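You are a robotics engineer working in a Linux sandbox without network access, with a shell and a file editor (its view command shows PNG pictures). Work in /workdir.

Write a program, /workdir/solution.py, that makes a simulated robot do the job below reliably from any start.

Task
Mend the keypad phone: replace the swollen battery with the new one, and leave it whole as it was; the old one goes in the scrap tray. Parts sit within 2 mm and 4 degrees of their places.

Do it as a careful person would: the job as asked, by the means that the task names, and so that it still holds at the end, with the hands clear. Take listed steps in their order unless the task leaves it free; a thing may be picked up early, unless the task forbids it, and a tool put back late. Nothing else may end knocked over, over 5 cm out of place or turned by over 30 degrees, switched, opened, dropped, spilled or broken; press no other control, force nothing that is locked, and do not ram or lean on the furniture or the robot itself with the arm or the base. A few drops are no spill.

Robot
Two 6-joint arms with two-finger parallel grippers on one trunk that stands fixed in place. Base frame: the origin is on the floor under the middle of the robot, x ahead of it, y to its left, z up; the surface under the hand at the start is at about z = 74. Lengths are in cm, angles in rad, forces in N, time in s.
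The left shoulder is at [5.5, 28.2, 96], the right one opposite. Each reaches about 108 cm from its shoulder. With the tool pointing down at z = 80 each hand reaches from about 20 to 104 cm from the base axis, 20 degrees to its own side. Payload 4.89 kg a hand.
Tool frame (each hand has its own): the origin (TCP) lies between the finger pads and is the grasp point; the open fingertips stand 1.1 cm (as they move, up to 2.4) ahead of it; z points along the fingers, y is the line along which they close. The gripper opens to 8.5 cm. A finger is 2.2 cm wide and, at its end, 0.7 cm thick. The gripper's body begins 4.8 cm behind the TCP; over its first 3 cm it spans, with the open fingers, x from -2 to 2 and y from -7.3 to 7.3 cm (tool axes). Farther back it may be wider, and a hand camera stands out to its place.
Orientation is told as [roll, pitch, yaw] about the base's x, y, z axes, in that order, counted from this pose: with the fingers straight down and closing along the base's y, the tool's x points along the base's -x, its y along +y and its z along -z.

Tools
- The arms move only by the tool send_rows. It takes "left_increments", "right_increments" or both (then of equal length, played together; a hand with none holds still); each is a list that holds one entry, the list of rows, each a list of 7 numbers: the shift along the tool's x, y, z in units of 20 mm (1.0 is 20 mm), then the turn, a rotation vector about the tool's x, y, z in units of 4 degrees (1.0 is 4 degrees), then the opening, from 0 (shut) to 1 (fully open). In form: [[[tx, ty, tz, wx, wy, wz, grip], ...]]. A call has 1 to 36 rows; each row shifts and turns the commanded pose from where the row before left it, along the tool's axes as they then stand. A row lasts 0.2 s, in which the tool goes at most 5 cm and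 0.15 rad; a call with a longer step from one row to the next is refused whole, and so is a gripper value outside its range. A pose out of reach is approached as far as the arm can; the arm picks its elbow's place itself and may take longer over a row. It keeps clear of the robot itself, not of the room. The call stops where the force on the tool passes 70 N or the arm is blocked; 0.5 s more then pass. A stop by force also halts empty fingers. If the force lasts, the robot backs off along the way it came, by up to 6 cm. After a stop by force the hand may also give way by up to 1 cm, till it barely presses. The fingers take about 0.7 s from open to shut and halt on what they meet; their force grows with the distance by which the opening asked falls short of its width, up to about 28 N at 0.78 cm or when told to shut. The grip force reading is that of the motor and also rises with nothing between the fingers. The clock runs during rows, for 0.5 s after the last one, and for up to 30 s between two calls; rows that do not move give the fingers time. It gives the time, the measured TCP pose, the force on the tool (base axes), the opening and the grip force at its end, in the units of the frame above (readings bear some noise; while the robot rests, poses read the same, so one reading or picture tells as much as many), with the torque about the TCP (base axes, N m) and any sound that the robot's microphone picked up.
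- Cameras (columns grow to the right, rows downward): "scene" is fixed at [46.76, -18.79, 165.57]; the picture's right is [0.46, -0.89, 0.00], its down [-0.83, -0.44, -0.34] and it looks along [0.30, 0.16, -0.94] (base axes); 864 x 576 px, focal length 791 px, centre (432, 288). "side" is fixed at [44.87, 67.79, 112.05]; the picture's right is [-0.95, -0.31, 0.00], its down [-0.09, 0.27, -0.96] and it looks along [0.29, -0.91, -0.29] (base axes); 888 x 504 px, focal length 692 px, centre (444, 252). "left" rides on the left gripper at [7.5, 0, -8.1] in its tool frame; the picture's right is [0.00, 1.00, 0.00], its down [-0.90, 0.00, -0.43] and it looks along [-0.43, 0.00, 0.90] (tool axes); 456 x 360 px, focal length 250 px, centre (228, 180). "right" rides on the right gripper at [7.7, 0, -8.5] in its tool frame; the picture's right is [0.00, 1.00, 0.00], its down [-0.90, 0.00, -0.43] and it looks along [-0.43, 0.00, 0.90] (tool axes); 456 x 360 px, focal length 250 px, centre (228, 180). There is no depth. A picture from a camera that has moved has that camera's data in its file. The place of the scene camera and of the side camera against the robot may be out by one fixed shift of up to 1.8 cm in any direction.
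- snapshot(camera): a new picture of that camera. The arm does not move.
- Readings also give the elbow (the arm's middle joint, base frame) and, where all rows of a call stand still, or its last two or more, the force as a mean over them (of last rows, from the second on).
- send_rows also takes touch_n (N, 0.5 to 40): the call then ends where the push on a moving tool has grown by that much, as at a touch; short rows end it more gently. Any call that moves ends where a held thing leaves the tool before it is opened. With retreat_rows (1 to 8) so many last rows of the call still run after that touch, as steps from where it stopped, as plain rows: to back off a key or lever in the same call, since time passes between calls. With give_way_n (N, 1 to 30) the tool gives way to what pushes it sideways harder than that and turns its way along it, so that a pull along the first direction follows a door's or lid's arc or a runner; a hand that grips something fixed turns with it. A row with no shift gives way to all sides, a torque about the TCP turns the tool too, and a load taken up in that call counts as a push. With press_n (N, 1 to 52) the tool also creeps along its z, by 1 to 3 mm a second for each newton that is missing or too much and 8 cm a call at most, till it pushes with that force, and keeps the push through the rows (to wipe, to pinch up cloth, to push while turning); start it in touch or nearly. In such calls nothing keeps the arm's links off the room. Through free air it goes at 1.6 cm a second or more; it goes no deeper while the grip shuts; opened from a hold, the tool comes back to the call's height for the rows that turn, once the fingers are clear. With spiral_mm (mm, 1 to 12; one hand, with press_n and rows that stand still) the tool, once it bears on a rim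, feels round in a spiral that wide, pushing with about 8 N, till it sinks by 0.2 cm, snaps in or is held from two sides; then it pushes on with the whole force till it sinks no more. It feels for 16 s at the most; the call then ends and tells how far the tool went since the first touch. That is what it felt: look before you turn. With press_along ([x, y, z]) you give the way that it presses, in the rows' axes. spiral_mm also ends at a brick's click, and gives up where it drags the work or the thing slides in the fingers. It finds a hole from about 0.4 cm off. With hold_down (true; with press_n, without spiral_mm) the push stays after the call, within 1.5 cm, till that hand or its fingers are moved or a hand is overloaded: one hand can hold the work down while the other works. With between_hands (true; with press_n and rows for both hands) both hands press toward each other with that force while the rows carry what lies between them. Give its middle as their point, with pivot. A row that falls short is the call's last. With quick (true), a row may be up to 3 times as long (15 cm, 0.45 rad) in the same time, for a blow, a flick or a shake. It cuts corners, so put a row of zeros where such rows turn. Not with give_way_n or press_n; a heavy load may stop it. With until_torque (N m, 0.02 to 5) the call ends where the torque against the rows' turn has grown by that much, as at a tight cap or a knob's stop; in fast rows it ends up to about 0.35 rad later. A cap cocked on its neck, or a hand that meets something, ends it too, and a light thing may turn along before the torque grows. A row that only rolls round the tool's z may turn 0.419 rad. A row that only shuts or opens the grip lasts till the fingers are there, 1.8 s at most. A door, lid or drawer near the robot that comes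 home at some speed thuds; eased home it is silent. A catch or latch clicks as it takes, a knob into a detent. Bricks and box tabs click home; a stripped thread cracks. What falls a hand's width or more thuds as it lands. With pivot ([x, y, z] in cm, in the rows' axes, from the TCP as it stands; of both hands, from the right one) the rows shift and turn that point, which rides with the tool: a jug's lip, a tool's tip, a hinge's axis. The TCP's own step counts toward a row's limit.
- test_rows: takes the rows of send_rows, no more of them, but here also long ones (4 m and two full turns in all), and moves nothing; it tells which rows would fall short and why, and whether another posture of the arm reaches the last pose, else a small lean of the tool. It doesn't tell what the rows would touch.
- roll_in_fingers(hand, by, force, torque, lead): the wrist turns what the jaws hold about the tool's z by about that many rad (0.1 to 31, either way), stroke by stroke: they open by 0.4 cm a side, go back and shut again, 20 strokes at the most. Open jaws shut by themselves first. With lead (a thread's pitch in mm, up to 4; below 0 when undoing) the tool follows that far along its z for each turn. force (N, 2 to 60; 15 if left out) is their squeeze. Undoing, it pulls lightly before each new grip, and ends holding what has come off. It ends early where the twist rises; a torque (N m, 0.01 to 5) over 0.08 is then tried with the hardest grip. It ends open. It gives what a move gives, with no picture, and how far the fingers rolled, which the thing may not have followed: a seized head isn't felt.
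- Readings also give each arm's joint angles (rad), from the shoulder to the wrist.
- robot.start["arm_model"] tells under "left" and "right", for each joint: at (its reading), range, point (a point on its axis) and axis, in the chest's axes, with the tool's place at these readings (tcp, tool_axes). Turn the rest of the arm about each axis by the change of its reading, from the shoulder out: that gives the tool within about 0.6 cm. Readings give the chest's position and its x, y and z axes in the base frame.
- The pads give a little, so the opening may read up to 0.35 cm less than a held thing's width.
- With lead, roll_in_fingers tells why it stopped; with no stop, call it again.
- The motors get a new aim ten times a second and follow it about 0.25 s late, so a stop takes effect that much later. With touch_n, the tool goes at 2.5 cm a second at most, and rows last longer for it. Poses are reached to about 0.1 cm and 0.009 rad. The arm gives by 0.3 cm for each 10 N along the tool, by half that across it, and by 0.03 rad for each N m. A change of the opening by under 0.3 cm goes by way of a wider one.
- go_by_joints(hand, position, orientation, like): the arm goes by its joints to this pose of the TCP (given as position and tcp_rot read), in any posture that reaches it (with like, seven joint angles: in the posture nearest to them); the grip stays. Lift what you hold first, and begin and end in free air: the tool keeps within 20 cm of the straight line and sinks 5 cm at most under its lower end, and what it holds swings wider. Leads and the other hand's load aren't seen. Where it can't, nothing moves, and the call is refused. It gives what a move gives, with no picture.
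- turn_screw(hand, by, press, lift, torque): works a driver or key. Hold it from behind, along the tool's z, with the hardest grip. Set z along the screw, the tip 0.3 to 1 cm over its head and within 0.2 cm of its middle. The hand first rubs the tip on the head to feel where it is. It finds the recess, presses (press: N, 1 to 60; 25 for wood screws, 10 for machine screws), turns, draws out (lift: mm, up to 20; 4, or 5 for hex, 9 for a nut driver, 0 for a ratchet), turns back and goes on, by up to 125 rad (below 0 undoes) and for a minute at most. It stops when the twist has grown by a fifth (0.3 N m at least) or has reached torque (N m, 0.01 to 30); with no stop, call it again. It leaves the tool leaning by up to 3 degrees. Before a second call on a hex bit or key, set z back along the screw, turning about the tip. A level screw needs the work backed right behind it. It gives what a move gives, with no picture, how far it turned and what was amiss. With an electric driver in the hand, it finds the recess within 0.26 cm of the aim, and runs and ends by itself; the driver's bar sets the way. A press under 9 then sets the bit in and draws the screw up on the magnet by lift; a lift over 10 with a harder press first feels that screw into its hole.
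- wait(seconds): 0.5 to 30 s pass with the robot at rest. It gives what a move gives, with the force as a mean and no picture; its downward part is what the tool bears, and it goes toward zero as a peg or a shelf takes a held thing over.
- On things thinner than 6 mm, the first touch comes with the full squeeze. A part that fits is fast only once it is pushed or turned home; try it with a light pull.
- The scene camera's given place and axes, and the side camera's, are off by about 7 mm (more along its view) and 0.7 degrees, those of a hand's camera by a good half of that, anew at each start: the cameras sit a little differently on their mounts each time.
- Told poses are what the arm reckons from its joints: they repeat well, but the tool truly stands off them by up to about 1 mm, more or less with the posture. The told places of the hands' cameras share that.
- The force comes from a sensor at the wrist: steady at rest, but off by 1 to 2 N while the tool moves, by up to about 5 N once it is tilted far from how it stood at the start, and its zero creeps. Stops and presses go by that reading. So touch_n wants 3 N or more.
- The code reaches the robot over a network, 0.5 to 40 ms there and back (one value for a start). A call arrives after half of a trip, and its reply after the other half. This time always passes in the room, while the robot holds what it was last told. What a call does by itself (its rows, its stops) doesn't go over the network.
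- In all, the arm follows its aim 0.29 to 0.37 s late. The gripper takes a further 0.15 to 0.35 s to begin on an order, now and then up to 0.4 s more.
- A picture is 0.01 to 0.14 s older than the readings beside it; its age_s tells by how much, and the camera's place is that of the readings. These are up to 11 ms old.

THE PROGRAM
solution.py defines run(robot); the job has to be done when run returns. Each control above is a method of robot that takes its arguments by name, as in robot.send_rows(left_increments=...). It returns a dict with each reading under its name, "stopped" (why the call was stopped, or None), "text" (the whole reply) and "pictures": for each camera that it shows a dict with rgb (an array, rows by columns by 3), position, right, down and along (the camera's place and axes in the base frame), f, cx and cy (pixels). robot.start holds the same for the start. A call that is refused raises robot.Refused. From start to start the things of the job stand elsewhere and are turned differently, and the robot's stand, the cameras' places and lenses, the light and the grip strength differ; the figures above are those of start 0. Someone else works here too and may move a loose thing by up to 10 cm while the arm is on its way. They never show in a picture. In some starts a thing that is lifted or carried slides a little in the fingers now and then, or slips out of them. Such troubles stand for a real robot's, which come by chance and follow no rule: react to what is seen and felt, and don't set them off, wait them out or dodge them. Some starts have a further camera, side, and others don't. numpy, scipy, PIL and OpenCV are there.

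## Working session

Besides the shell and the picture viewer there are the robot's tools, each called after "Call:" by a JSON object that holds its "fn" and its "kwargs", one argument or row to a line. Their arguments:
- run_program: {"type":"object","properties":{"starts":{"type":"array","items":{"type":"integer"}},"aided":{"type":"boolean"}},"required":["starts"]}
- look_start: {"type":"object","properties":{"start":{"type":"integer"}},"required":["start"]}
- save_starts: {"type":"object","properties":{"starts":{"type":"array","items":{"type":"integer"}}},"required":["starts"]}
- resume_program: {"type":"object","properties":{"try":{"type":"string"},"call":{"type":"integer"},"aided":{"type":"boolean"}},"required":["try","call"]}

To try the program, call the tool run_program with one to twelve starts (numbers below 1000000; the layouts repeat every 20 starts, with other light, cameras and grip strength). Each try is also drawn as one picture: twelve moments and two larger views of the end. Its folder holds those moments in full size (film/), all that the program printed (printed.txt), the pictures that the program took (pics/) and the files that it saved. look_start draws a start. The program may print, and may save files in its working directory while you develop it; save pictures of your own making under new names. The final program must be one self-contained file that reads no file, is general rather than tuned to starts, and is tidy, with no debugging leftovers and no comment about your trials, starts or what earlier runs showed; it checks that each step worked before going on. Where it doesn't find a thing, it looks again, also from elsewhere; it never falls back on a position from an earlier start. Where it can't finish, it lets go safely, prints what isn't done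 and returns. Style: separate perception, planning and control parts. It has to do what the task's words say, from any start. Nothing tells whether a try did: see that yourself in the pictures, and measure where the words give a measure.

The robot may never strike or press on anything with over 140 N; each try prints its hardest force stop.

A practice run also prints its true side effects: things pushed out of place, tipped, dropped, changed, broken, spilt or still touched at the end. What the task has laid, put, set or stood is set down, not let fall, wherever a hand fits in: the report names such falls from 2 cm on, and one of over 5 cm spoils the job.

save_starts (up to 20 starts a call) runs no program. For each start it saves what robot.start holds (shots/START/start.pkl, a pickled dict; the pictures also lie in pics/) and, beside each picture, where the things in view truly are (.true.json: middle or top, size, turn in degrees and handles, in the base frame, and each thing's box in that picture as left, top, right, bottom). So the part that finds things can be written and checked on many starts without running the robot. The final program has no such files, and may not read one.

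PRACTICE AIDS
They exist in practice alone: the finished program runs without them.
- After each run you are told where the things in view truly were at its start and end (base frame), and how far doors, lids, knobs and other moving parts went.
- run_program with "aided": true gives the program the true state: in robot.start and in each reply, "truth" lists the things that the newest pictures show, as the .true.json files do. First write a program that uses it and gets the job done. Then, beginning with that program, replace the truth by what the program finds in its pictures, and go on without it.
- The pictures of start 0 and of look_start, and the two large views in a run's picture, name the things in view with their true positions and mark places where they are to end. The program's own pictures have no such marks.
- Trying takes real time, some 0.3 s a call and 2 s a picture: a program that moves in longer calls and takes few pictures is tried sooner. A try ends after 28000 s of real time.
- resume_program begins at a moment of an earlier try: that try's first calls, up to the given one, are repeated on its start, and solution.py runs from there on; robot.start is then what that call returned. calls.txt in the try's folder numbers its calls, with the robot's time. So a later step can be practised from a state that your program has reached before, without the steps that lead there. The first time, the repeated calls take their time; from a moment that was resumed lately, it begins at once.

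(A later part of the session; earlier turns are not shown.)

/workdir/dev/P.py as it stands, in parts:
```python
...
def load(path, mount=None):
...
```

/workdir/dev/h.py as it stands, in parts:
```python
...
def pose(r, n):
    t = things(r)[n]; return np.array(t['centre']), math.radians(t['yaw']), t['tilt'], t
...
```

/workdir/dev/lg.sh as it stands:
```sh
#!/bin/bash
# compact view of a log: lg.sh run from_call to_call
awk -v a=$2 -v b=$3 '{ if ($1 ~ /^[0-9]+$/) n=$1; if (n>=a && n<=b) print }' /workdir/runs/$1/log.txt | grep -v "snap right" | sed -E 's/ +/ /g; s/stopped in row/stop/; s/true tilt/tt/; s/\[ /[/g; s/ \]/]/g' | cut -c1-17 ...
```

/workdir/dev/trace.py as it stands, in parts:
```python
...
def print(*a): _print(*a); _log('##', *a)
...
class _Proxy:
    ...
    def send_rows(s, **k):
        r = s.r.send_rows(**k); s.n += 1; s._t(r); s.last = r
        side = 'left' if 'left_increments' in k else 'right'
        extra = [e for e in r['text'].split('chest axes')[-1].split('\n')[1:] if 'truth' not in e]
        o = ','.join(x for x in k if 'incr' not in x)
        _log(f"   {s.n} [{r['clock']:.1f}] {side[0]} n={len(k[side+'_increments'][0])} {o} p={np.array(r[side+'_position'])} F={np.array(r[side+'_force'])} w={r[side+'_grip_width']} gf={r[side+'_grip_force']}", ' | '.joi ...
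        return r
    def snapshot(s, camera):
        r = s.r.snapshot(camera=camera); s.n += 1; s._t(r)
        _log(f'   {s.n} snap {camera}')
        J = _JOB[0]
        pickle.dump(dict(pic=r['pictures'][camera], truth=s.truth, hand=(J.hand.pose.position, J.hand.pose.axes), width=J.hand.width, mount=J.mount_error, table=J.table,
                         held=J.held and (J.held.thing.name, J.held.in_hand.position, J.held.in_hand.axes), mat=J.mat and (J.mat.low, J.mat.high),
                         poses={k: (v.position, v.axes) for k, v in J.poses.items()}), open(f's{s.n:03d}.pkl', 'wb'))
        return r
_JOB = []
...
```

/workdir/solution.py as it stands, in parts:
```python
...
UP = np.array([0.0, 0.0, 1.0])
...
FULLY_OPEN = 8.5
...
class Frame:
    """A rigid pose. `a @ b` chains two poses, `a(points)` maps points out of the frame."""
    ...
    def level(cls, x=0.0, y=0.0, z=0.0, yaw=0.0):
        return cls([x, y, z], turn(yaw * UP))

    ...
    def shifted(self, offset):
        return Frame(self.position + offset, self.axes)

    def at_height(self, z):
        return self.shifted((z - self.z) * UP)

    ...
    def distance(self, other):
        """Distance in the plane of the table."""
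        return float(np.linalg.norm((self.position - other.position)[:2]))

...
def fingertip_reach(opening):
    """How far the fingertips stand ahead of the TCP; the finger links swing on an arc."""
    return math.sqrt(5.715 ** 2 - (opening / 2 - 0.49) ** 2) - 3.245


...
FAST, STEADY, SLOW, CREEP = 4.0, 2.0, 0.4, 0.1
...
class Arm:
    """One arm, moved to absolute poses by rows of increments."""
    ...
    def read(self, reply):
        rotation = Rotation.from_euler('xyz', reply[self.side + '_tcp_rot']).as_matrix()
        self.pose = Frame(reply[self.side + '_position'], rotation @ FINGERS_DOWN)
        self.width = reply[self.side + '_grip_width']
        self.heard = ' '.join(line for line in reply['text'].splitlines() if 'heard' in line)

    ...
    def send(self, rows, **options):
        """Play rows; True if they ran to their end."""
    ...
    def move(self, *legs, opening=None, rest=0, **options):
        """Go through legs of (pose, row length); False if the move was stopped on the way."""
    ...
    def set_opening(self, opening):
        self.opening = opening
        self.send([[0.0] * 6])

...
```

```bash
cd /workdir; dev/lg.sh 041_start6 33 66; echo ======; dev/lg.sh 041_start19 33 66; echo =====;  dev/lg.sh 041_start1 33 62
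```

```text
 33 [65.3] r n=13 p=[61.76 -3.49 81.07] F=[-0.2 -0.1 0.6] w=8.52 gf=0.1 
 find seal: [61.8 -3.37 75.02] yaw -145.6 tilt 0.0 ERR [0.07 -0.08 0.02] +0.4 tt 0 q=[1.0]
 find phone: [61.78 -3.37 74.02] yaw -145.6 tilt 0.0 ERR [0.04 -0.04 0.02] +0.4 tt 0 q=[1.0]
 find back cover: None (true [48.4, -5.5, 74.5] 125.0 t0) q=[0.0, 0.0]
pull seal
 35 [69.3] l n=15 p=[68.63 5.95 87.46] F=[0.5 -0.2 0.1] w=0.2 gf=0.1 
 36 [70.9] l n=5 p=[67.37 1.38 79.43] F=[0. -0.2 1.] w=0.2 gf=0.0 
 find phone: [61.79 -3.38 74.02] yaw -145.6 tilt 0.0 ERR [0.04 -0.03 0.02] +0.4 tt 0 q=[0.98]
 38 [73.4] l n=14 touch_n p=[67.38 1.41 78.68] F=[0.8 -0.2 0.3] w=0.2 gf=0.1 stop 10 TOUCH
 39 [75.6] l n=5 press_n,press_along,hold_down p=[67.34 1.42 78.65] F=[-4.1 1.3 11.3] w=0.0 gf=22.6 
take seal
 40 [78.4] r n=11 touch_n p=[61.75 -3.41 77.47] F=[0.4 0.1 0.7] w=5.53 gf=0.0 
 41 [80.2] r n=1 p=[61.73 -3.43 77.56] F=[-0.7 -0.3 4.5] w=3.72 gf=32.4 heard: pop
 42 [85.1] r n=7 p=[61.14 -3.84 77.84] F=[-1.8 -1.1 6.1] w=3.68 gf=32.5 
 43 [87.9] l n=6 p=[68.68 6.07 86.92] F=[0.2 -0.4 0.] w=1.0 gf=0.1 
 44 [92.3] l n=15 p=[45. 51.85 102.19] F=[-0.3 0.3 0.2] w=1.0 gf=0.1 
 45 [94.6] r n=11 p=[49.73 -7.23 79.1] F=[-0.6 0.4 -0.3] w=0.0 gf=26.1 stop 9 the held thing left the tool; the commanded pose is now the measured one
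 46 [96.2] r n=1 p=[49.59 -7.26 79.12] F=[-0.5 0.3 -0.1] w=0.0 gf=26.1 
## Trying again: the seal slipped from the fingers.
let_go
 47 [97.5] r n=1 p=[49.59 -7.26 79.12] F=[-0.3 0. 0.1] w=2.48 gf=0.1 
 48 [98.3] r n=1 p=[49.57 -7.27 81.09] F=[0. -0.4 -0.5] w=2.48 gf=0.1 
free_old_battery
 49 [101.5] r n=13 p=[49.56 -7.27 81.09] F=[-0.3 0. -0.2] w=8.52 gf=0.0 
 find seal: [50.24 -7.46 75.07] yaw -145.9 tilt 0.0 ERR [0.03 -0.06 0.17] +0.1 tt 2 q=[1.0]
 find old battery: None q=[0.0, 0.0, 0.0, 0.0, 0.0, 0.0]
 find back cover: [48.28 -5.46 74.02] yaw 125.5 tilt 0.0 ERR [0.05 -0.01 0.02] -0.5 tt 0 q=[1.0]
 51 [105.0] r n=13 p=[50.2 -7.45 81.08] F=[-0.5 0.4 0.1] w=8.52 gf=0.1 
 find seal: [50.09 -7.52 75.07] yaw -145.9 tilt 0.0 ERR [0.19 -0.1 0.17] +0.1 tt 2 q=[0.81, 0.5, 1.0]
 find phone: [61.89 -3.35 74.02] yaw -145.4 tilt 0.0 ERR [0.02 -0.08 0.02] -0.4 tt 0 q=[1.0]
 find back cover: [48.27 -5.46 74.02] yaw 125.6 tilt 0.0 ERR [0.05 -0. 0.02] -0.4 tt 0 q=[1.0]
take seal
 53 [107.8] r n=10 touch_n p=[50.07 -7.49 77.47] F=[-0.1 -0.2 0.9] w=5.53 gf=0.1 
 54 [109.6] r n=1 p=[50.08 -7.49 77.47] F=[0.1 -0.1 1.] w=4.28 gf=32.8 
## Trying again: the fingers did not shut on the seal.
let_go
 55 [110.8] r n=1 p=[50.08 -7.48 77.47] F=[0.2 0.2 0.7] w=6.8 gf=0.0 
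 56 [111.8] r n=2 p=[50.06 -7.52 80.96] F=[-0.5 0.4 -0.2] w=6.8 gf=0.0 
free_old_battery
 57 [115.0] r n=13 p=[50.09 -7.52 81.01] F=[0. 0.1 0.] w=8.52 gf=0.1 
 find seal: [50.16 -7.36 75.07] yaw -145.4 tilt 0.0 ERR [0.01 -0.06 0.17] +0.6 tt 2 q=[1.0]
 find old battery: None q=[0.0, 0.0, 0.0, 0.0, 0.0]
 find back cover: [48.21 -5.35 74.02] yaw 125.3 tilt 0.0 ERR [0.09 0.05 0.02] +0.3 tt 0 q=[1.0]
 59 [118.5] r n=13 p=[50.11 -7.36 81.] F=[-0.1 0. -0.1] w=8.52 gf=0.0 
 find seal: [50.15 -7.37 75.07] yaw -145.8 tilt 0.0 ERR [0.03 -0.06 0.17] +0.2 tt 2 q=[1.0]
 find phone: [61.91 -3.35 74.02] yaw -145.5 tilt 0.0 ERR [0. -0.07 0.02] -0.5 tt 0 q=[1.0]
 find back cover: [48.21 -5.37 74.02] yaw 125.3 tilt 0.0 ERR [0.08 0.05 0.02] +0.3 tt 0 q=[1.0]
take seal
 61 [121.3] r n=10 touch_n p=[50.11 -7.37 77.52] F=[-0.1 -0.3 1.5] w=5.53 gf=0.0 
 62 [123.1] r n=1 p=[50.1 -7.38 77.5] F=[-0.3 0.1 0.4] w=4.28 gf=32.8 
## Trying again: the fingers did not shut on the seal.
let_go
 63 [124.3] r n=1 p=[50.1 -7.38 77.5] F=[-0.2 0.2 0.] w=6.8 gf=0.0 
 64 [125.3] r n=2 p=[50.08 -7.38 80.99] F=[-0.3 -0.5 0.2] w=6.8 gf=0.1 
free_old_battery
 65 [128.5] r n=13 p=[50.08 -7.37 80.99] F=[-0.3 0.6 -0.2] w=8.52 gf=0.0 
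 find seal: [50.1 -7.28 75.07] yaw -145.3 tilt 0.0 ERR [0.07 -0.08 0.17] +0.7 tt 2 q=[0.99]
 find old battery: None q=[0.0, 0.0, 0.0, 0.0, 0.0]
 find back cover: [48.16 -5.29 74.02] yaw 125.3 tilt 0.0 ERR [0.03 0.03 0.02] +0.3 tt 0 q=[1.0]
======
 33 [65.6] r n=13 p=[64.65 -11.22 81.04] F=[-0.8 -0.2 -0.1] w=8.52 gf=0.0 
 find seal: [64.76 -11.12 74.98] yaw -141.6 tilt 0.0 ERR [-0.02 -0.09 -0.02] +0.4 tt 0 q=[0.92]
 find phone: [64.75 -11.15 73.98] yaw -141.8 tilt 0.0 ERR [-0.03 -0.12 -0.02] +0.2 tt 0 q=[1.0]
 find back cover: [52.52 -15.56 73.98] yaw 128.7 tilt 0.0 ERR [0.02 -0.04 -0.02] -0.3 tt 0 q=[1.0]
pull seal
 35 [70.6] l n=17 p=[72.89 -2.09 87.42] F=[-2. 0.2 1.8] w=0.19 gf=0.0 
 36 [72.2] l n=5 p=[70.33 -6.2 79.35] F=[-2. 0.1 1.7] w=0.19 gf=0.1 
 find phone: [64.75 -11.15 73.98] yaw -141.8 tilt 0.0 ERR [-0.03 -0.11 -0.02] +0.2 tt 0 q=[0.99]
 38 [75.0] l n=14 touch_n p=[70.34 -6.17 78.62] F=[-1.7 -0.2 2.5] w=0.19 gf=0.1 stop 11 TOUCH
 39 [76.6] l n=5 press_n,press_along,hold_down p=[70.37 -6.18 78.61] F=[-4.5 0.5 10.1] w=0.19 gf=0.8 
take seal
 40 [79.4] r n=11 touch_n p=[64.76 -11.14 77.4] F=[0. -0.1 -0.6] w=5.52 gf=0.1 
 41 [81.4] r n=1 p=[64.7 -11.15 77.58] F=[-2.8 0.2 3.4] w=3.84 gf=40.6 heard: pop
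 42 [83.6] r n=7 p=[64.09 -11.69 77.62] F=[-0.1 -0.4 1.6] w=3.65 gf=40.0 
 43 [86.3] l n=6 p=[72.87 -2.23 86.89] F=[-1.5 0.3 1.4] w=1.01 gf=0.0 
 44 [90.3] l n=17 p=[44.74 51.95 101.97] F=[0.1 -0.2 0.1] w=1.01 gf=0.0 
 45 [91.7] r n=10 p=[62.01 -12.88 79.5] F=[-0.4 -0.2 -0.3] w=0.0 gf=32.5 stop 5 the held thing left the tool; the commanded pose is now the measured one
 46 [92.5] r n=1 p=[62.12 -12.85 79.55] F=[-0.3 -0.5 -0.4] w=0.0 gf=32.2 
## Trying again: the seal slipped from the fingers.
let_go
 47 [93.9] r n=1 p=[62.12 -12.85 79.56] F=[-0.4 -0.4 -0.5] w=2.47 gf=0.0 
 48 [94.8] r n=1 p=[62.07 -12.86 80.97] F=[-0.5 -0.2 -0.5] w=2.47 gf=0.1 
free_old_battery
 49 [96.4] r n=2 p=[62.2 -12.84 80.99] F=[-0.7 -1. -0.3] w=8.52 gf=0.0 
 find seal: [61.83 -11.1 74.98] yaw -142.9 tilt 0.0 ERR [-0.23 -0.08 -0.22] +0.1 tt 1 q=[0.64, 0.5, 1.0]
 51 [97.5] r n=2 p=[61.93 -11.08 80.98] F=[-0.5 -0.7 -0.5] w=8.52 gf=0.0 
 find seal: [61.83 -11.13 74.98] yaw -143.0 tilt 0.0 ERR [-0.21 -0.06 -0.22] +0.0 tt 1 q=[0.57, 0.5, 1.0]
 find phone: [64.66 -11.02 73.98] yaw -142.9 tilt 0.0 ERR [-0.06 -0.11 -0.02] +0.1 tt 0 q=[1.0]
 find back cover: [52.52 -15.58 73.98] yaw 129.0 tilt 0.0 ERR [0. -0.03 -0.02] +0.0 tt 0 q=[1.0]
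take seal
 53 [100.4] r n=10 touch_n p=[61.83 -11.09 77.39] F=[-0.1 -0.3 -0.2] w=5.52 gf=0.0 
 54 [102.2] r n=1 p=[61.89 -11.08 77.42] F=[0.5 -0.5 -0.6] w=4.32 gf=39.6 
## Trying again: the fingers did not shut on the seal.
let_go
 55 [103.4] r n=1 p=[61.9 -11.08 77.42] F=[0.7 -0.1 -0.4] w=6.79 gf=0.1 
 56 [104.4] r n=2 p=[61.82 -11.07 80.97] F=[0. -0.1 -0.9] w=6.79 gf=0.1 
free_old_battery
 57 [106.0] r n=2 p=[61.9 -11.13 80.97] F=[-0.4 0.1 -0.2] w=8.47 gf=0.1 
 find seal: [61.82 -11.06 74.98] yaw -142.7 tilt 0.0 ERR [-0.18 -0.05 -0.22] +0.3 tt 1 q=[0.58, 0.5, 1.0]
 find phone: [64.65 -11. 73.98] yaw -143.0 tilt 0.0 ERR [-0.06 -0.13 -0.02] +0.0 tt 0 q=[1.0]
 find back cover: [52.51 -15.57 73.98] yaw 129.1 tilt 0.0 ERR [0.02 -0.03 -0.02] +0.1 tt 0 q=[1.0]
take seal
 59 [108.9] r n=10 touch_n p=[61.88 -11.02 77.36] F=[0.3 -0.5 0.8] w=5.47 gf=0.1 
 60 [110.7] r n=1 p=[61.81 -11.06 77.4] F=[-0.4 -0.3 2.2] w=4.27 gf=39.4 
## Trying again: the fingers did not shut on the seal.
let_go
 61 [112.1] r n=1 p=[61.81 -11.06 77.4] F=[-0.2 -0.2 -0.8] w=6.79 gf=0.0 
 62 [113.1] r n=2 p=[61.8 -11.07 80.98] F=[0.6 -0.2 -0.9] w=6.79 gf=0.1 
free_old_battery
 63 [114.2] r n=2 p=[61.79 -11.07 80.98] F=[-0.4 -0.1 -1.] w=8.47 gf=0.1 
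 find seal: [61.7 -11.05 74.98] yaw -142.6 tilt 0.0 ERR [-0.17 -0.06 -0.22] +0.4 tt 1 q=[0.61, 0.5, 1.0]
 find phone: [64.64 -10.99 73.98] yaw -143.0 tilt 0.0 ERR [0.01 -0.07 -0.02] -0.0 tt 0 q=[1.0]
 find back cover: [52.51 -15.57 73.98] yaw 129.1 tilt 0.0 ERR [0.02 -0.03 -0.02] +0.1 tt 0 q=[1.0]
take seal
 65 [117.0] r n=10 touch_n p=[61.66 -11.06 77.35] F=[-0.2 -1.2 0.3] w=5.47 gf=0.0 
 66 [118.8] r n=1 p=[61.68 -11.09 77.41] F=[-0.9 0.2 0.4] w=4.32 gf=39.6 
## Trying again: the fingers did not shut on the seal.
let_go
=====
 33 [70.0] r n=16 p=[65.39 -9.36 81.07] F=[0.2 -0.2 0.] w=8.51 gf=0.1 
 find seal: [65.36 -9.39 75.08] yaw -67.2 tilt 0.0 ERR [-0.02 -0.03 0.08] -0.2 tt 0 q=[1.0]
 find phone: [65.38 -9.42 74.08] yaw -67.3 tilt 0.0 ERR [0.04 0.02 0.08] -0.3 tt 0 q=[1.0]
 find back cover: None (true [56.0, -21.3, 74.5] 178.0 t0) q=[0.53, 0.55]
pull seal
 35 [73.8] l n=15 p=[60.58 1.72 87.69] F=[-1. 2.7 -1.3] w=0.2 gf=0.0 
 36 [75.7] l n=5 p=[62.52 -2.63 79.54] F=[-0.3 2.7 -1.8] w=0.2 gf=0.0 
 find phone: [65.37 -9.41 74.08] yaw -67.3 tilt 0.0 ERR [0.03 0.01 0.08] -0.3 tt 0 q=[1.0]
 38 [79.0] l n=15 touch_n p=[62.51 -2.57 78.68] F=[-1.4 3.1 0.5] w=0.16 gf=0.3 stop 13 TOUCH
 39 [80.7] l n=5 press_n,press_along,hold_down p=[62.49 -2.57 78.67] F=[-3.6 3. 11.1] w=0.16 gf=4.4 
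take seal
 40 [83.5] r n=10 touch_n p=[65.36 -9.42 77.52] F=[0.7 0.3 0.8] w=5.53 gf=0.1 
 41 [86.5] r n=1 p=[65.41 -9.43 77.57] F=[-1.3 -0.1 5.9] w=3.8 gf=25.1 heard: pop
 42 [88.7] r n=7 p=[65.73 -10.16 77.65] F=[0.2 0.4 -0.4] w=3.89 gf=25.2 
 43 [90.6] l n=6 p=[60.64 1.89 86.79] F=[-0.8 2. -1.7] w=1.01 gf=0.1 
 44 [94.3] l n=15 p=[44.99 51.89 102.08] F=[1.3 0.8 -1.5] w=1.01 gf=0.1 
 45 [97.2] r n=11 p=[58.21 -21.35 77.72] F=[-1. 0.8 4.1] w=3.89 gf=25.8 
 46 [99.8] r n=1 p=[58.22 -21.36 77.6] F=[0.6 0.3 0.2] w=8.51 gf=0.1 
 47 [100.9] r n=2 p=[58.17 -21.35 81.03] F=[0.1 0.3 -0.1] w=8.51 gf=0.1 
free_old_battery
 48 [104.2] r n=13 p=[58.18 -21.31 81.06] F=[-0.1 0.3 -0.4] w=8.51 gf=0.1 
 find seal: [58.25 -21.39 75.13] yaw -92.3 tilt 0.0 ERR [-0.02 0.05 0.13] -0.3 tt 0 q=[1.0]
 find old battery: None q=[0.0, 0.0, 0.0, 0.0, 0.0, 0.0]
 find back cover: [56.07 -21.25 74.08] yaw 177.8 tilt 0.0 ERR [0.03 -0.05 0.08] -0.2 tt 0 q=[1.0]
slide_seal_off
 50 [108.1] r n=14 touch_n p=[58.24 -21.31 76.11] F=[0.1 0.2 0.1] w=7.52 gf=0.1 
 51 [109.6] r n=1 p=[58.24 -21.31 76.11] F=[0. 0.1 0.2] w=6.16 gf=0.2 
 52 [111.2] r n=4 p=[53.84 -21.13 76.16] F=[1. 0. 0.3] w=6.16 gf=0.5 
 53 [112.7] r n=1 p=[53.85 -21.12 76.15] F=[0.1 0.1 0.1] w=7.56 gf=0.0 
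 54 [114.0] r n=3 p=[53.9 -21.18 81.01] F=[0.3 0.3 -0.6] w=7.56 gf=0.0 
free_old_battery
 55 [115.8] r n=2 p=[53.9 -21.17 81.06] F=[0.3 0. -0.5] w=8.51 gf=0.0 
 find seal: [53.9 -21.17 75.13] yaw -92.4 tilt 0.0 ERR [-0.04 0.1 0.13] -0.4 tt 0 q=[1.0]
 find old battery: [58.27 -21.27 75.13] yaw -91.4 tilt 0.0 ERR [-0.03 0.07 0.13] +0.6 tt 0 q=[1.0]
scrap_old_battery
 57 [117.2] r n=3 p=[58.27 -21.25 81.08] F=[0. 0.2 0.] w=8.51 gf=0.1 
 find old battery: [58.23 -21.28 75.13] yaw -91.9 tilt 0.0 ERR [-0.02 0.03 0.13] +0.1 tt 0 q=[1.0]
take old battery
 59 [120.2] r n=11 touch_n p=[58.29 -21.27 77.24] F=[0.4 0.1 0.4] w=6.64 gf=0.1 
 60 [122.2] r n=1 p=[58.29 -21.26 77.25] F=[-0.1 0.1 2.8] w=5.6 gf=25.0 
 61 [125.3] r n=12 p=[75.25 -22.2 79.15] F=[0.1 0.3 -0.4] w=5.6 gf=24.3 
 find scrap tray: [72.51 -22.02 74.08] yaw 0.1 tilt 0.0 ERR [0.02 0.01 0.08] +0.1 tt 0 q=[0.99]
lower
```

```bash
cd /workdir; for r in runs/03[6-9]* runs/040*; do echo "== $r"; grep -A4 "take seal" $r/log.txt | sed -E 's/ +/ /g' | grep -E "take seal|r n=" | cut -c1-140 | head -24; done
```

```text
== runs/036_start0
== runs/037_start0
take seal
 39 [71.3] r n=10 touch_n p=[69.81 -9.05 77.44] F=[ 0.1 -0.3 0.3] w=5.51 gf=0.1 
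 40 [73.2] r n=1 p=[69.8 -9.13 77.58] F=[-1.6 -0.8 4.2] w=3.85 gf=26.7 heard: pop
 42 [77.4] r n=10 p=[69.85 -9.09 78.96] F=[ 0.1 -0.6 -0.9] w=3.71 gf=26.4 
take seal
 96 [169.7] r n=10 touch_n p=[60.24 -4.33 77.71] F=[ 0. -0.3 0.2] w=5.47 gf=0.0 
 97 [171.7] r n=1 p=[60.24 -4.32 77.73] F=[-0.1 -0.1 0.6] w=2.09 gf=27.7 
 98 [175.2] r n=14 p=[79.48 -6.81 79.61] F=[-0.1 -0.2 -0.1] w=2.09 gf=28.2 
== runs/038_start1
== runs/038_start12
take seal
 39 [76.6] r n=10 touch_n p=[72.21 -9.97 77.4 ] F=[ 0.4 -0.4 0.7] w=5.5 gf=0.0 
 40 [78.7] r n=1 p=[ 72.19 -10.01 77.5 ] F=[ 0.5 0.4 -0.1] w=3.71 gf=24.1 
 42 [83.0] r n=10 p=[ 72.25 -10.03 78.9 ] F=[ 1. 0.3 -0.6] w=3.81 gf=23.9 
take seal
 51 [101.8] r n=11 touch_n p=[ 63.26 -27.99 77.19] F=[ 0.5 -0.1 0.3] w=5.47 gf=0.2 
 52 [103.8] r n=1 p=[ 63.28 -27.99 77.24] F=[ 0.3 0.6 -0.1] w=3.78 gf=24.1 
 53 [105.4] r n=5 p=[ 63.4 -28.28 79.71] F=[ 0. -0.2 -0.6] w=3.78 gf=23.6 
take seal
 103 [181.5] r n=10 touch_n p=[ 58.89 -22.94 77.66] F=[ 0. -0.2 0.3] w=5.5 gf=0.0 
 104 [183.5] r n=1 p=[ 58.85 -22.93 77.79] F=[1. 1.5 4.9] w=2.11 gf=23.8 
 105 [189.3] r n=26 p=[72.95 -5.84 79.73] F=[0.3 0.3 0. ] w=2.11 gf=23.8 
== runs/038_start15
take seal
 39 [73.7] r n=10 touch_n p=[ 56.99 -10.2 77.47] F=[0.2 0.4 0.1] w=5.51 gf=0.1 
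 40 [75.6] r n=1 p=[ 56.97 -10.22 77.44] F=[0.8 0.3 0. ] w=3.75 gf=34.9 
 42 [88.2] r n=10 p=[ 56.94 -10.14 78.95] F=[ 0.6 0.5 -0.1] w=0.0 gf=26.7 stopped in row 10 the held thing left the tool; the commanded pose
take seal
 54 [110.8] r n=10 touch_n p=[ 56.96 -10.33 77.46] F=[0.4 0.3 0.1] w=5.51 gf=0.1 
 55 [112.1] r n=1 p=[ 56.94 -10.32 77.51] F=[0.5 0. 2. ] w=3.83 gf=35.9 
 57 [116.4] r n=10 p=[ 56.91 -10.27 78.97] F=[ 0.5 0.5 -0.9] w=3.75 gf=35.5 
take seal
 68 [133.3] r n=12 touch_n p=[55.79 -6.76 77.37] F=[ 0.6 1.2 -0.6] w=5.48 gf=0.2 
 69 [135.2] r n=1 p=[55.79 -6.75 77.4 ] F=[-0.7 1.9 1.4] w=3.67 gf=31.0 
 70 [139.4] r n=12 p=[54.18 -5.18 80.07] F=[ 0.8 0. -0.5] w=3.73 gf=35.0 
take seal
 111 [203.4] r n=10 touch_n p=[48.42 -2. 77.64] F=[0.7 0.3 0.1] w=5.48 gf=0.2 
 112 [204.9] r n=1 p=[48.41 -1.99 77.82] F=[-0.5 -0.6 5.6] w=2.08 gf=34.9 
 113 [208.7] r n=16 p=[60.95 -8.75 79.67] F=[ 0. 0.4 -0.2] w=2.08 gf=35.0 
== runs/038_start6
== runs/039_start15
== runs/040_start15
```

```bash
cd /workdir; ls runs/041_start15 runs/041_start15/film | head -80; cat dev/P.py; cat dev/mont.py; cat dev/build.sh; cat dev/g1.py
```

```text
runs/041_start15:
calls.txt
film
film.png
log.txt
pics
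printed.txt
s002.pkl
s004.pkl
s008.pkl
s010.pkl
s012.pkl
s014.pkl
s016.pkl
s019.pkl
s032.pkl
s034.pkl
s037.pkl
s049.pkl
s051.pkl
s057.pkl
s059.pkl
s065.pkl
s067.pkl
s073.pkl
s075.pkl
s081.pkl
s083.pkl
s089.pkl
s091.pkl
solution.py

runs/041_start15/film:
00_0s.png
01_9s.png
02_29s.png
03_43s.png
04_63s.png
05_74s.png
06_100s.png
07_114s.png
08_136s.png
09_153s.png
10_182s.png
11_195s.png
import pickle, glob, sys, json, time
for _f in ('a_geometry','b_parts','c_perception','d_planning'): exec(open(f'/workdir/src/{_f}.py').read())
np.set_printoptions(precision=3, suppress=True, linewidth=200)
NAMES = {'phone':'keypad phone','back cover':'yellow back cover','seal':'battery seal','new battery':'new battery','old battery':'swollen battery','scrap tray':'scrap tray'}
def tpose(thing, truth):
    t = truth.get(NAMES[thing.name])
    return t and Frame.level(*t['centre'][:2], t['foot_top_z'][0], math.radians(t['yaw']+90*(thing.name=='scrap tray'))) @ Frame.level(1.4*(thing.name == 'phone'))
def load(path, mount=None):
    d = pickle.load(open(path,'rb')); v = View(d['pic'], d['mount'] if mount is None else mount)
    hand = Frame(*d['hand'])
    for h in finger_hulls(d['width']): v.block(hand(h))
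    if d['mat']:
        m = Mat.__new__(Mat); m.low, m.high = d['mat']; c = m.colour_in(v); d['M'] = m
        if c is not None: v.balance(c)
    d['P'] = {k: Frame(*p) for k, p in d['poses'].items()}; d['H'] = hand
    return v, d
def overlay(v, items, out, scale=4, crop=None):
    im = cv2.resize(np.uint8(v.rgb*(0.6+0.4*v.clear[...,None]))[...,::-1], None, fx=scale, fy=scale, interpolation=cv2.INTER_CUBIC)
    allp = []
    for thing, pose in items:
        p = (v.project(pose(np.vstack(edge_points(thing, v, pose)[:2])))+0.5)*scale-0.5; allp.append(p)
        for q in p: cv2.circle(im, tuple(np.round(q).astype(int)), 1, (0,255,0), -1)
    if crop is not None:
        a = np.vstack(allp); lo = np.maximum(0, a.min(0)-crop*scale).astype(int); hi = (a.max(0)+crop*scale).astype(int)
        im = im[lo[1]:hi[1], lo[0]:hi[0]]
    if out: cv2.imwrite(out, im)
    return im
import sys, cv2, numpy as np
# usage: mont.py out scale cols files...
out, sc, cols = sys.argv[1], float(sys.argv[2]), int(sys.argv[3])
ims=[cv2.imread(f) for f in sys.argv[4:]]
ims=[cv2.resize(i,None,fx=sc,fy=sc,interpolation=cv2.INTER_CUBIC if sc>1 else cv2.INTER_AREA) for i in ims]
h=max(i.shape[0] for i in ims); w=max(i.shape[1] for i in ims)
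rows=(len(ims)+cols-1)//cols
M=np.zeros((rows*h,cols*w,3),np.uint8)
for k,i in enumerate(ims):
    M[k//cols*h:k//cols*h+i.shape[0],k%cols*w:k%cols*w+i.shape[1]]=i
    cv2.putText(M,'/'.join(sys.argv[4+k].split('/')[-2:]),(k%cols*w+3,k//cols*h+14),0,0.45,(0,0,255),1)
cv2.imwrite(out,M)
#!/bin/bash
cd /workdir
if [ "$1" = final ]; then cat src/*.py > solution.py; else cat src/*.py dev/trace.py > solution.py; fi
python3 -c "exec(open('/workdir/solution.py').read())" && wc -l solution.py

def run(robot):
    r = _Proxy(robot); h = Arm(r, 'right'); _JOB[:] = [type('J',(),dict(hand=h, mount_error=np.zeros(6), table=74, held=None, mat=None, poses={}, robot=r))]
    r.snapshot(camera='right')
    def S():
        t = r.truth['battery seal']; return Frame.level(*t['centre'][:2], t['foot_top_z'][0], math.radians(t['yaw'])), t
    home = S()[0]
    for asked in (3.5, 3.2, 3.65, 3.35, 3.75, 3.55, 3.45):
        s, t = S()
        if t['tilt'] > 3 or abs(s.z-home.z) > 0.15: print('BAD', t); return
        g = min((s@Frame.level(yaw=y)@grasp(SEAL, 3.85) for y in (0, math.pi)), key=lambda p: abs(heading_of(p)-0.4)).shifted(0.03*UP)
        h.move((g.at_height(80), 2), opening=5.5); h.move((g, 1)); h.set_opening(asked)
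        out = [f'{asked}: w{h.width} gf{r.last["right_grip_force"]}']
        up = g.shifted(0.8*UP)
        for k in range(7):
            ok = h.move((up@Frame.level(0.8, 0.8, 0, 0.3), 0.5), (up, 0.5)) if k else h.move((up, 0.3))
            s, t = S(); out.append(f"{h.pose.z-t['centre'][2]+0.45:.2f}/{h.width}/t{t['tilt']}")
            if not ok or h.width < 3 or h.pose.z-s.z > 2.62: break
        print(*out)
        if h.width > 1:
            h.feel_down(g, 0.2); h.set_opening(8.5)
        h.move((g.at_height(80), 2), opening=8.5)
        if 1 < float(out[-1].split('/')[1]) < 3: print('EMPTY'); return
```

```bash
cd /workdir; ls runs/041_start15/pics | head -40; python3 - <<'E'
import pickle
for r,n in (('041_start15',49),('041_start15',57),('041_start6',49),('041_start19',51),('041_start1',48),('041_start1',49)):
    try: d=pickle.load(open(f'/workdir/runs/{r}/s{n:03d}.pkl','rb'))
    except Exception as e: print(e); continue
    print(r,n)
    for k in ('battery seal','swollen battery','yellow back cover'): print('  ',d['truth'].get(k))
E
```

```text
000_left.json
000_left.png
000_right.json
000_right.png
000_scene.json
000_scene.png
000_side.json
000_side.png
002_scene.json
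002_scene.png
004_right.json
004_right.png
010_right.json
010_right.png
012_right.json
012_right.png
015_right.json
015_right.png
017_right.json
017_right.png
020_right.json
020_right.png
024_right.json
024_right.png
041_right.json
041_right.png
044_right.json
044_right.png
048_right.json
048_right.png
064_right.json
064_right.png
067_right.json
067_right.png
074_right.json
074_right.png
077_right.json
077_right.png
084_right.json
084_right.png
041_start15 49
   {'name': 'battery seal', 'centre': [52.7, -1.1, 75.4], 'size': [6.3, 4.3, 0.9], 'yaw': -159.0, 'tilt': 2, 'foot_top_z': [74.9, 75.9]}
   None
   {'name': 'yellow back cover', 'centre': [51.6, 2.0, 74.5], 'size': [9.6, 5.4, 1.0], 'yaw': 111.0, 'tilt': 0, 'foot_top_z': [74.0, 75.0]}
041_start15 57
   {'name': 'battery seal', 'centre': [52.7, -1.1, 75.4], 'size': [6.3, 4.3, 0.9], 'yaw': -159.0, 'tilt': 2, 'foot_top_z': [74.9, 75.9]}
   None
   {'name': 'yellow back cover', 'centre': [51.6, 1.9, 74.5], 'size': [9.6, 5.4, 1.0], 'yaw': 111.0, 'tilt': 0, 'foot_top_z': [74.0, 75.0]}
[Errno 2] No such file or directory: '/workdir/runs/041_start6/s049.pkl'
[Errno 2] No such file or directory: '/workdir/runs/041_start19/s051.pkl'
[Errno 2] No such file or directory: '/workdir/runs/041_start1/s048.pkl'
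041_start1 49
   {'name': 'battery seal', 'centre': [58.2, -21.4, 75.5], 'size': [6.3, 4.3, 0.9], 'yaw': -92.0, 'tilt': 0, 'foot_top_z': [75.0, 75.9]}
   None
   {'name': 'yellow back cover', 'centre': [56.1, -21.3, 74.5], 'size': [9.6, 5.4, 1.0], 'yaw': 178.0, 'tilt': 0, 'foot_top_z': [74.0, 75.0]}
```

View /workdir/runs/041_start15/film.png

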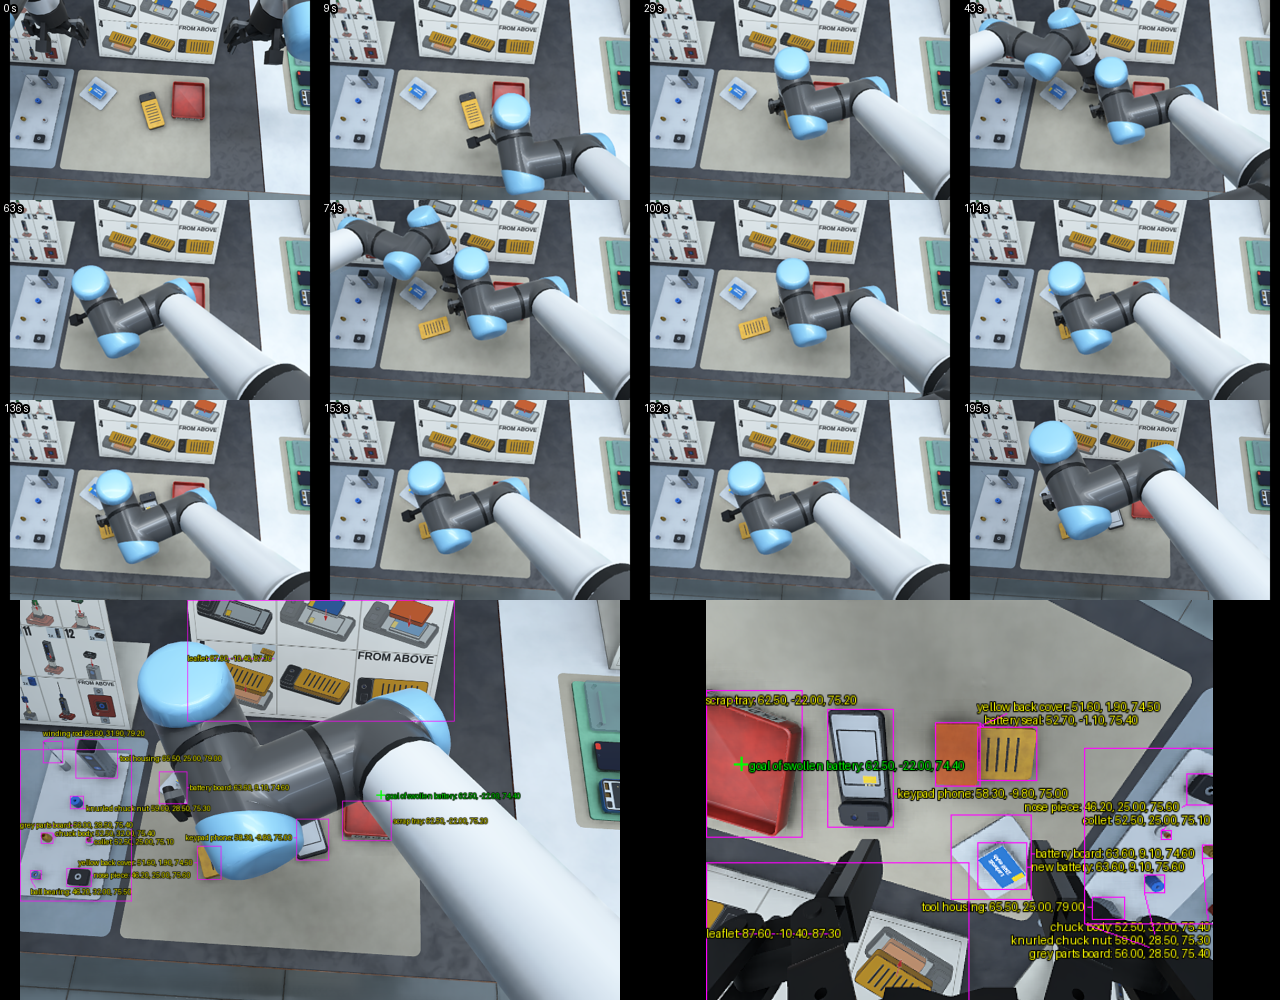

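```bash
cd /workdir; sed -n 60,75p runs/041_start15/calls.txt | cut -c1-200; echo; sed -n 55,75p runs/041_start19/calls.txt | cut -c1-200
```

```text
60 131.4 s send_rows
61 133.4 s send_rows
62 134.9 s send_rows
63 136.0 s send_rows
64 139.2 s send_rows
65 139.2 s snapshot
66 142.7 s send_rows
67 142.7 s snapshot
68 145.6 s send_rows
69 147.7 s send_rows
70 148.9 s send_rows
71 150.0 s send_rows
72 153.3 s send_rows
73 153.3 s snapshot
74 156.8 s send_rows
75 156.8 s snapshot

55 103.4 s send_rows
56 104.4 s send_rows
57 106.0 s send_rows
58 106.1 s snapshot
59 108.9 s send_rows
60 110.7 s send_rows
61 112.1 s send_rows
62 113.1 s send_rows
63 114.2 s send_rows
64 114.2 s snapshot
65 117.0 s send_rows
66 118.8 s send_rows
67 120.2 s send_rows
68 121.2 s send_rows
69 122.2 s send_rows
70 122.3 s snapshot
71 125.1 s send_rows
72 127.1 s send_rows
73 128.7 s send_rows
74 129.7 s send_rows
75 130.8 s send_rows
```

```bash
cd /workdir; cat > dev/g2.py <<'E'

def run(robot):
    r = _Proxy(robot); h = Arm(r, 'right'); _JOB[:] = [type('J',(),dict(hand=h, mount_error=np.zeros(6), table=74, held=None, mat=None, poses={}, robot=r))]
    h.opening = 0.0
    def S(tag):
        r.snapshot(camera='right')
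        t = r.truth.get('battery seal'); b = r.truth.get('swollen battery')
        print(tag, 'z', round(h.pose.z,2), 'w', h.width, 'seal', t and (t['centre'], t['tilt']), 'batt', b and (b['centre'], b['tilt']))
    S('start')
    h.set_opening(0.0); S('again')
    start = h.aim
    for dz in (0.1, 0.2, 0.4, 0.8, 1.5):
        h.move((start.shifted(dz*UP), 0.2)); S(dz)
E
cat src/*.py dev/trace.py dev/g2.py > solution.py
```

```text
(no output)
```

Call:
{"fn": "resume_program", "kwargs": {
  "try": "041_start15",
  "call": 69,
  "aided": true
}}

```text
start 15: the program ran to its end; ended at 156 s after 13 calls; force stops 0; side effects: none; picture: runs/042_start15/film.png
truly, at the start (base frame, cm): keypad phone middle [58.2, -9.8, 75.0], turned -159.0 degrees; new battery middle [63.6, 9.1, 75.6], turned -122.0 degrees; yellow back cover middle [56.9, -10.3, 75.5], turned -159.0 degrees; scrap top [62.5, -22.0, 74.4], turned -90.0 degrees; tool housing middle [65.5, 25.0, 79.0], turned -90.0 degrees; battery board middle [63.6, 9.1, 74.6], turned -122.0 degrees; winding rod middle [65.6, 31.9, 79.2], turned -90.0 degrees; knurled chuck nut middle [59.0, 28.5, 75.3], turned -90.0 degrees; collet middle [52.5, 25.0, 75.1], turned -90.0 degrees; grey parts board middle [56.0, 28.5, 75.4], turned -90.0 degrees; nose piece middle [46.2, 25.0, 75.6], turned -90.0 degrees; chuck body middle [52.5, 32.0, 75.4], turned -90.0 degrees; scrap tray middle [62.5, -22.0, 75.2], turned -90.0 degrees; leaflet middle [87.6, -10.4, 87.3], turned -91.0 degrees; ball bearing middle [46.2, 32.0, 75.5], turned -90.0 degrees; leaflet middle [83.4, 43.5, 87.3], turned -90.0 degrees
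truly, at the end (base frame, cm): keypad phone middle [58.3, -9.8, 75.0], turned -160.0 degrees; new battery middle [63.6, 9.1, 75.6], turned -122.0 degrees; battery seal middle [53.0, -1.7, 75.4], turned -159.0 degrees; yellow back cover middle [51.6, 1.9, 74.5], turned 111.0 degrees; scrap top [62.5, -22.0, 74.4], turned -90.0 degrees; battery board middle [63.6, 9.1, 74.6], turned -122.0 degrees; scrap tray middle [62.5, -22.0, 75.2], turned -90.0 degrees; collet middle [52.5, 25.0, 75.1], turned -90.0 degrees; nose piece middle [46.2, 25.0, 75.6], turned -90.0 degrees; tool housing middle [65.5, 25.0, 79.0], turned -90.0 degrees; grey parts board middle [56.0, 28.5, 75.4], turned -90.0 degrees; knurled chuck nut middle [59.0, 28.5, 75.3], turned -90.0 degrees; ball bearing middle [46.2, 32.0, 75.5], turned -90.0 degrees; chuck body middle [52.5, 32.0, 75.4], turned -90.0 degrees; leaflet middle [87.6, -10.4, 87.3], turned -91.0 degrees; winding rod middle [65.6, 31.9, 79.2], turned -90.0 degrees
start z 77.55 w 4.32 seal ([52.7, -1.1, 75.5], 3) batt None
again z 77.55 w 4.32 seal ([52.7, -1.1, 75.5], 3) batt None
0.1 z 77.55 w 4.32 seal ([52.7, -1.1, 75.5], 3) batt None
0.2 z 77.75 w 3.81 seal ([52.7, -1.1, 75.6], 1) batt None
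0.4 z 77.92 w 3.67 seal ([52.7, -1.1, 75.7], 1) batt None
0.8 z 78.31 w 3.75 seal ([52.7, -1.1, 76.0], 1) batt None
1.5 z 79.1 w 0.84 seal ([53.0, -1.7, 75.4], 2) batt None
```

```bash
cd /workdir; cat > dev/gbase.py <<'E'

def setup(robot, opening):
    global r, h
    r = _Proxy(robot); h = Arm(r, 'right'); _JOB[:] = [type('J',(),dict(hand=h, mount_error=np.zeros(6), table=74, held=None, mat=None, poses={}, robot=r))]
    h.opening = opening
def S(tag):
    r.snapshot(camera='right')
    t = r.truth.get('battery seal'); b = r.truth.get('swollen battery')
    print(tag, 't', round(r.last['clock'],1), 'z', round(h.pose.z,2), 'w', h.width, 'gf', r.last['right_grip_force'], 'seal', t and (t['centre'], t['foot_top_z'], t['yaw'], t['tilt']), 'batt', b and (b['centre'], b['tilt']), h.heard)
    return t and Frame.level(*t['centre'][:2], t['foot_top_z'][0], math.radians(t['yaw']))
def raw(*steps):
    """steps: (target, opening) one row each"""
    rows = []
    for target, opening in steps:
        rows.append([*map(float, h.rows(h.aim, target, 5.0)[0]), opening/FULLY_OPEN]); h.aim = target; h.opening = opening
    h.read(r.send_rows(right_increments=[rows]))
E
cat > dev/g3.py <<'E'
def run(robot):
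    setup(robot, 7.5)
    start = h.aim
    S('start')
    for asked in (6.07, 5.9, 6.2):
        h.set_opening(asked); S(f'asked {asked}')
        h.move((start.shifted(1.15*UP), STEADY)); S('lift')
        for k in range(4):
            h.send([[0.0]*6]*2); S('wait')
        h.move((start, STEADY)); h.set_opening(7.5); S('down')
E
cat src/*.py dev/trace.py dev/gbase.py dev/g3.py > solution.py
```

```text
(no output)
```

Call:
{"fn": "resume_program", "kwargs": {
  "try": "041_start1",
  "call": 50,
  "aided": true
}}

```text
start 1: the program ran to its end; ended at 136 s after 46 calls; force stops 0; side effects: none; picture: runs/043_start1/film.png
truly, at the start (base frame, cm): keypad phone middle [64.8, -8.1, 75.0], turned -67.0 degrees; new battery middle [63.9, 8.8, 75.6], turned -108.0 degrees; yellow back cover middle [65.4, -9.4, 75.5], turned -67.0 degrees; scrap top [72.5, -22.0, 74.4], turned -90.0 degrees; nose piece middle [56.2, 25.0, 75.6], turned -90.0 degrees; tool housing middle [75.5, 25.0, 79.0], turned -90.0 degrees; ball bearing middle [56.2, 32.0, 75.5], turned -90.0 degrees; battery board middle [63.9, 8.8, 74.6], turned -108.0 degrees; knurled chuck nut middle [69.0, 28.5, 75.3], turned -90.0 degrees; chuck body middle [62.5, 32.0, 75.4], turned -90.0 degrees; grey parts board middle [66.0, 28.5, 75.4], turned -90.0 degrees; winding rod middle [75.6, 31.9, 79.2], turned -90.0 degrees; scrap tray middle [72.5, -22.0, 75.2], turned -90.0 degrees; leaflet middle [93.4, 43.5, 87.3], turned -90.0 degrees
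truly, at the end (base frame, cm): keypad phone middle [64.8, -8.1, 75.0], turned -67.0 degrees; new battery middle [63.9, 8.8, 75.6], turned -108.0 degrees; battery seal middle [58.2, -21.3, 75.5], turned -93.0 degrees; yellow back cover middle [56.1, -21.2, 74.5], turned 178.0 degrees; scrap top [72.5, -22.0, 74.4], turned -90.0 degrees; scrap tray middle [72.5, -22.0, 75.2], turned -90.0 degrees; battery board middle [63.9, 8.8, 74.6], turned -108.0 degrees; ball bearing middle [56.2, 32.0, 75.5], turned -90.0 degrees; grey parts board middle [66.0, 58.5, 74.6], turned -90.0 degrees; chuck body middle [62.5, 32.0, 75.4], turned -90.0 degrees; leaflet middle [95.5, -8.0, 87.3], turned -80.0 degrees; nose piece middle [56.2, 25.0, 75.6], turned -90.0 degrees; gearbox middle [75.5, 55.0, 76.6], turned -90.0 degrees; grey parts board middle [66.0, 28.5, 75.4], turned -90.0 degrees; knurled chuck nut middle [69.0, 28.5, 75.3], turned -90.0 degrees; winding rod middle [75.6, 31.9, 79.2], turned -90.0 degrees
start t 108.1 z 76.1 w 7.52 gf 0.1 seal ([58.2, -21.4, 75.5], [75.0, 75.9], -92.0, 0) batt None 
asked 6.07 t 109.4 z 76.09 w 6.16 gf 0.1 seal ([58.2, -21.3, 75.5], [75.0, 75.9], -92.0, 0) batt None 
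lift t 110.4 z 77.25 w 6.16 gf 0.7 seal ([58.2, -21.3, 76.5], [76.0, 77.0], -93.0, 0) batt ([58.2, -21.3, 75.3], 0) 
wait t 111.5 z 77.25 w 6.16 gf 0.4 seal ([58.2, -21.3, 76.5], [76.0, 77.0], -93.0, 0) batt ([58.2, -21.3, 75.3], 0) 
wait t 112.7 z 77.25 w 6.16 gf 0.8 seal ([58.2, -21.3, 76.5], [76.0, 77.0], -93.0, 0) batt ([58.2, -21.3, 75.3], 0) 
wait t 113.8 z 77.25 w 6.16 gf 0.3 seal ([58.2, -21.3, 76.5], [76.0, 77.0], -93.0, 0) batt ([58.2, -21.3, 75.3], 0) 
wait t 115.0 z 77.25 w 6.16 gf 0.6 seal ([58.2, -21.3, 76.5], [76.0, 77.0], -93.0, 0) batt ([58.2, -21.3, 75.3], 0) 
down t 117.2 z 76.13 w 7.56 gf 0.1 seal ([58.2, -21.3, 75.5], [75.0, 75.9], -93.0, 0) batt None 
asked 5.9 t 118.6 z 76.14 w 5.99 gf 0.3 seal ([58.2, -21.3, 75.5], [75.0, 75.9], -93.0, 0) batt None 
lift t 119.6 z 77.21 w 5.99 gf 0.3 seal ([58.1, -21.3, 76.4], [75.9, 76.8], -93.0, 0) batt ([58.2, -21.3, 75.3], 0) 
wait t 120.7 z 77.2 w 5.99 gf 0.9 seal ([58.1, -21.3, 76.4], [75.9, 76.8], -93.0, 0) batt ([58.2, -21.3, 75.3], 0) 
wait t 121.9 z 77.2 w 5.99 gf 0.6 seal ([58.1, -21.3, 76.4], [75.9, 76.8], -93.0, 0) batt ([58.2, -21.3, 75.3], 0) 
wait t 123.0 z 77.2 w 5.99 gf 1.0 seal ([58.1, -21.3, 76.4], [75.9, 76.8], -93.0, 0) batt ([58.2, -21.3, 75.3], 0) 
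wait t 124.2 z 77.2 w 5.99 gf 0.3 seal ([58.1, -21.3, 76.4], [75.9, 76.8], -93.0, 0) batt ([58.2, -21.3, 75.3], 0) 
down t 126.5 z 76.12 w 7.49 gf 0.2 seal ([58.1, -21.3, 75.5], [75.0, 75.9], -93.0, 0) batt None 
asked 6.2 t 127.8 z 76.12 w 6.25 gf 0.3 seal ([58.1, -21.3, 75.5], [75.0, 75.9], -93.0, 0) batt None 
lift t 128.8 z 77.26 w 6.19 gf 0.6 seal ([58.1, -21.3, 76.6], [76.2, 77.1], -93.0, 0) batt ([58.2, -21.3, 75.3], 0) 
wait t 129.9 z 77.25 w 6.19 gf 0.1 seal ([58.1, -21.3, 76.6], [76.2, 77.1], -93.0, 0) batt ([58.2, -21.3, 75.3], 0) 
wait t 131.1 z 77.25 w 6.19 gf 0.3 seal ([58.1, -21.3, 76.6], [76.2, 77.1], -93.0, 0) batt ([58.2, -21.3, 75.3], 0) 
wait t 132.2 z 77.25 w 6.19 gf 0.7 seal ([58.1, -21.3, 76.6], [76.2, 77.1], -93.0, 0) batt ([58.2, -21.3, 75.3], 0) 
wait t 133.4 z 77.25 w 6.19 gf 0.8 seal ([58.1, -21.3, 76.6], [76.2, 77.1], -93.0, 0) batt ([58.2, -21.3, 75.3], 0) 
down t 135.7 z 76.11 w 7.52 gf 0.0 seal ([58.2, -21.3, 75.5], [75.0, 75.9], -93.0, 0) batt None
```

```bash
cd /workdir; cat > dev/g3.py <<'E'
def run(robot):
    setup(robot, 7.5)
    s0 = S('start')
    for asked, tip in ((6.2, 0.1), (6.07, 0.1), (6.15, 0.05), (5.95, 0.05), (6.2, 0.2)):
        start = h.aim.at_height(75.05 + tip + fingertip_reach(6.2))
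        h.move((start, STEADY))
        h.set_opening(asked); S(f'asked {asked} tip {tip}')
        h.move((start.shifted(1.0*UP), SLOW)); S('lift')
        for k in range(2):
            h.send([[0.0]*6]*6); S('wait')
        h.move((start, STEADY)); h.set_opening(7.5); s = S('down')
        if s.distance(s0) > 0.5: return
E
cat src/*.py dev/trace.py dev/gbase.py dev/g3.py > solution.py
```

```text
(no output)
```

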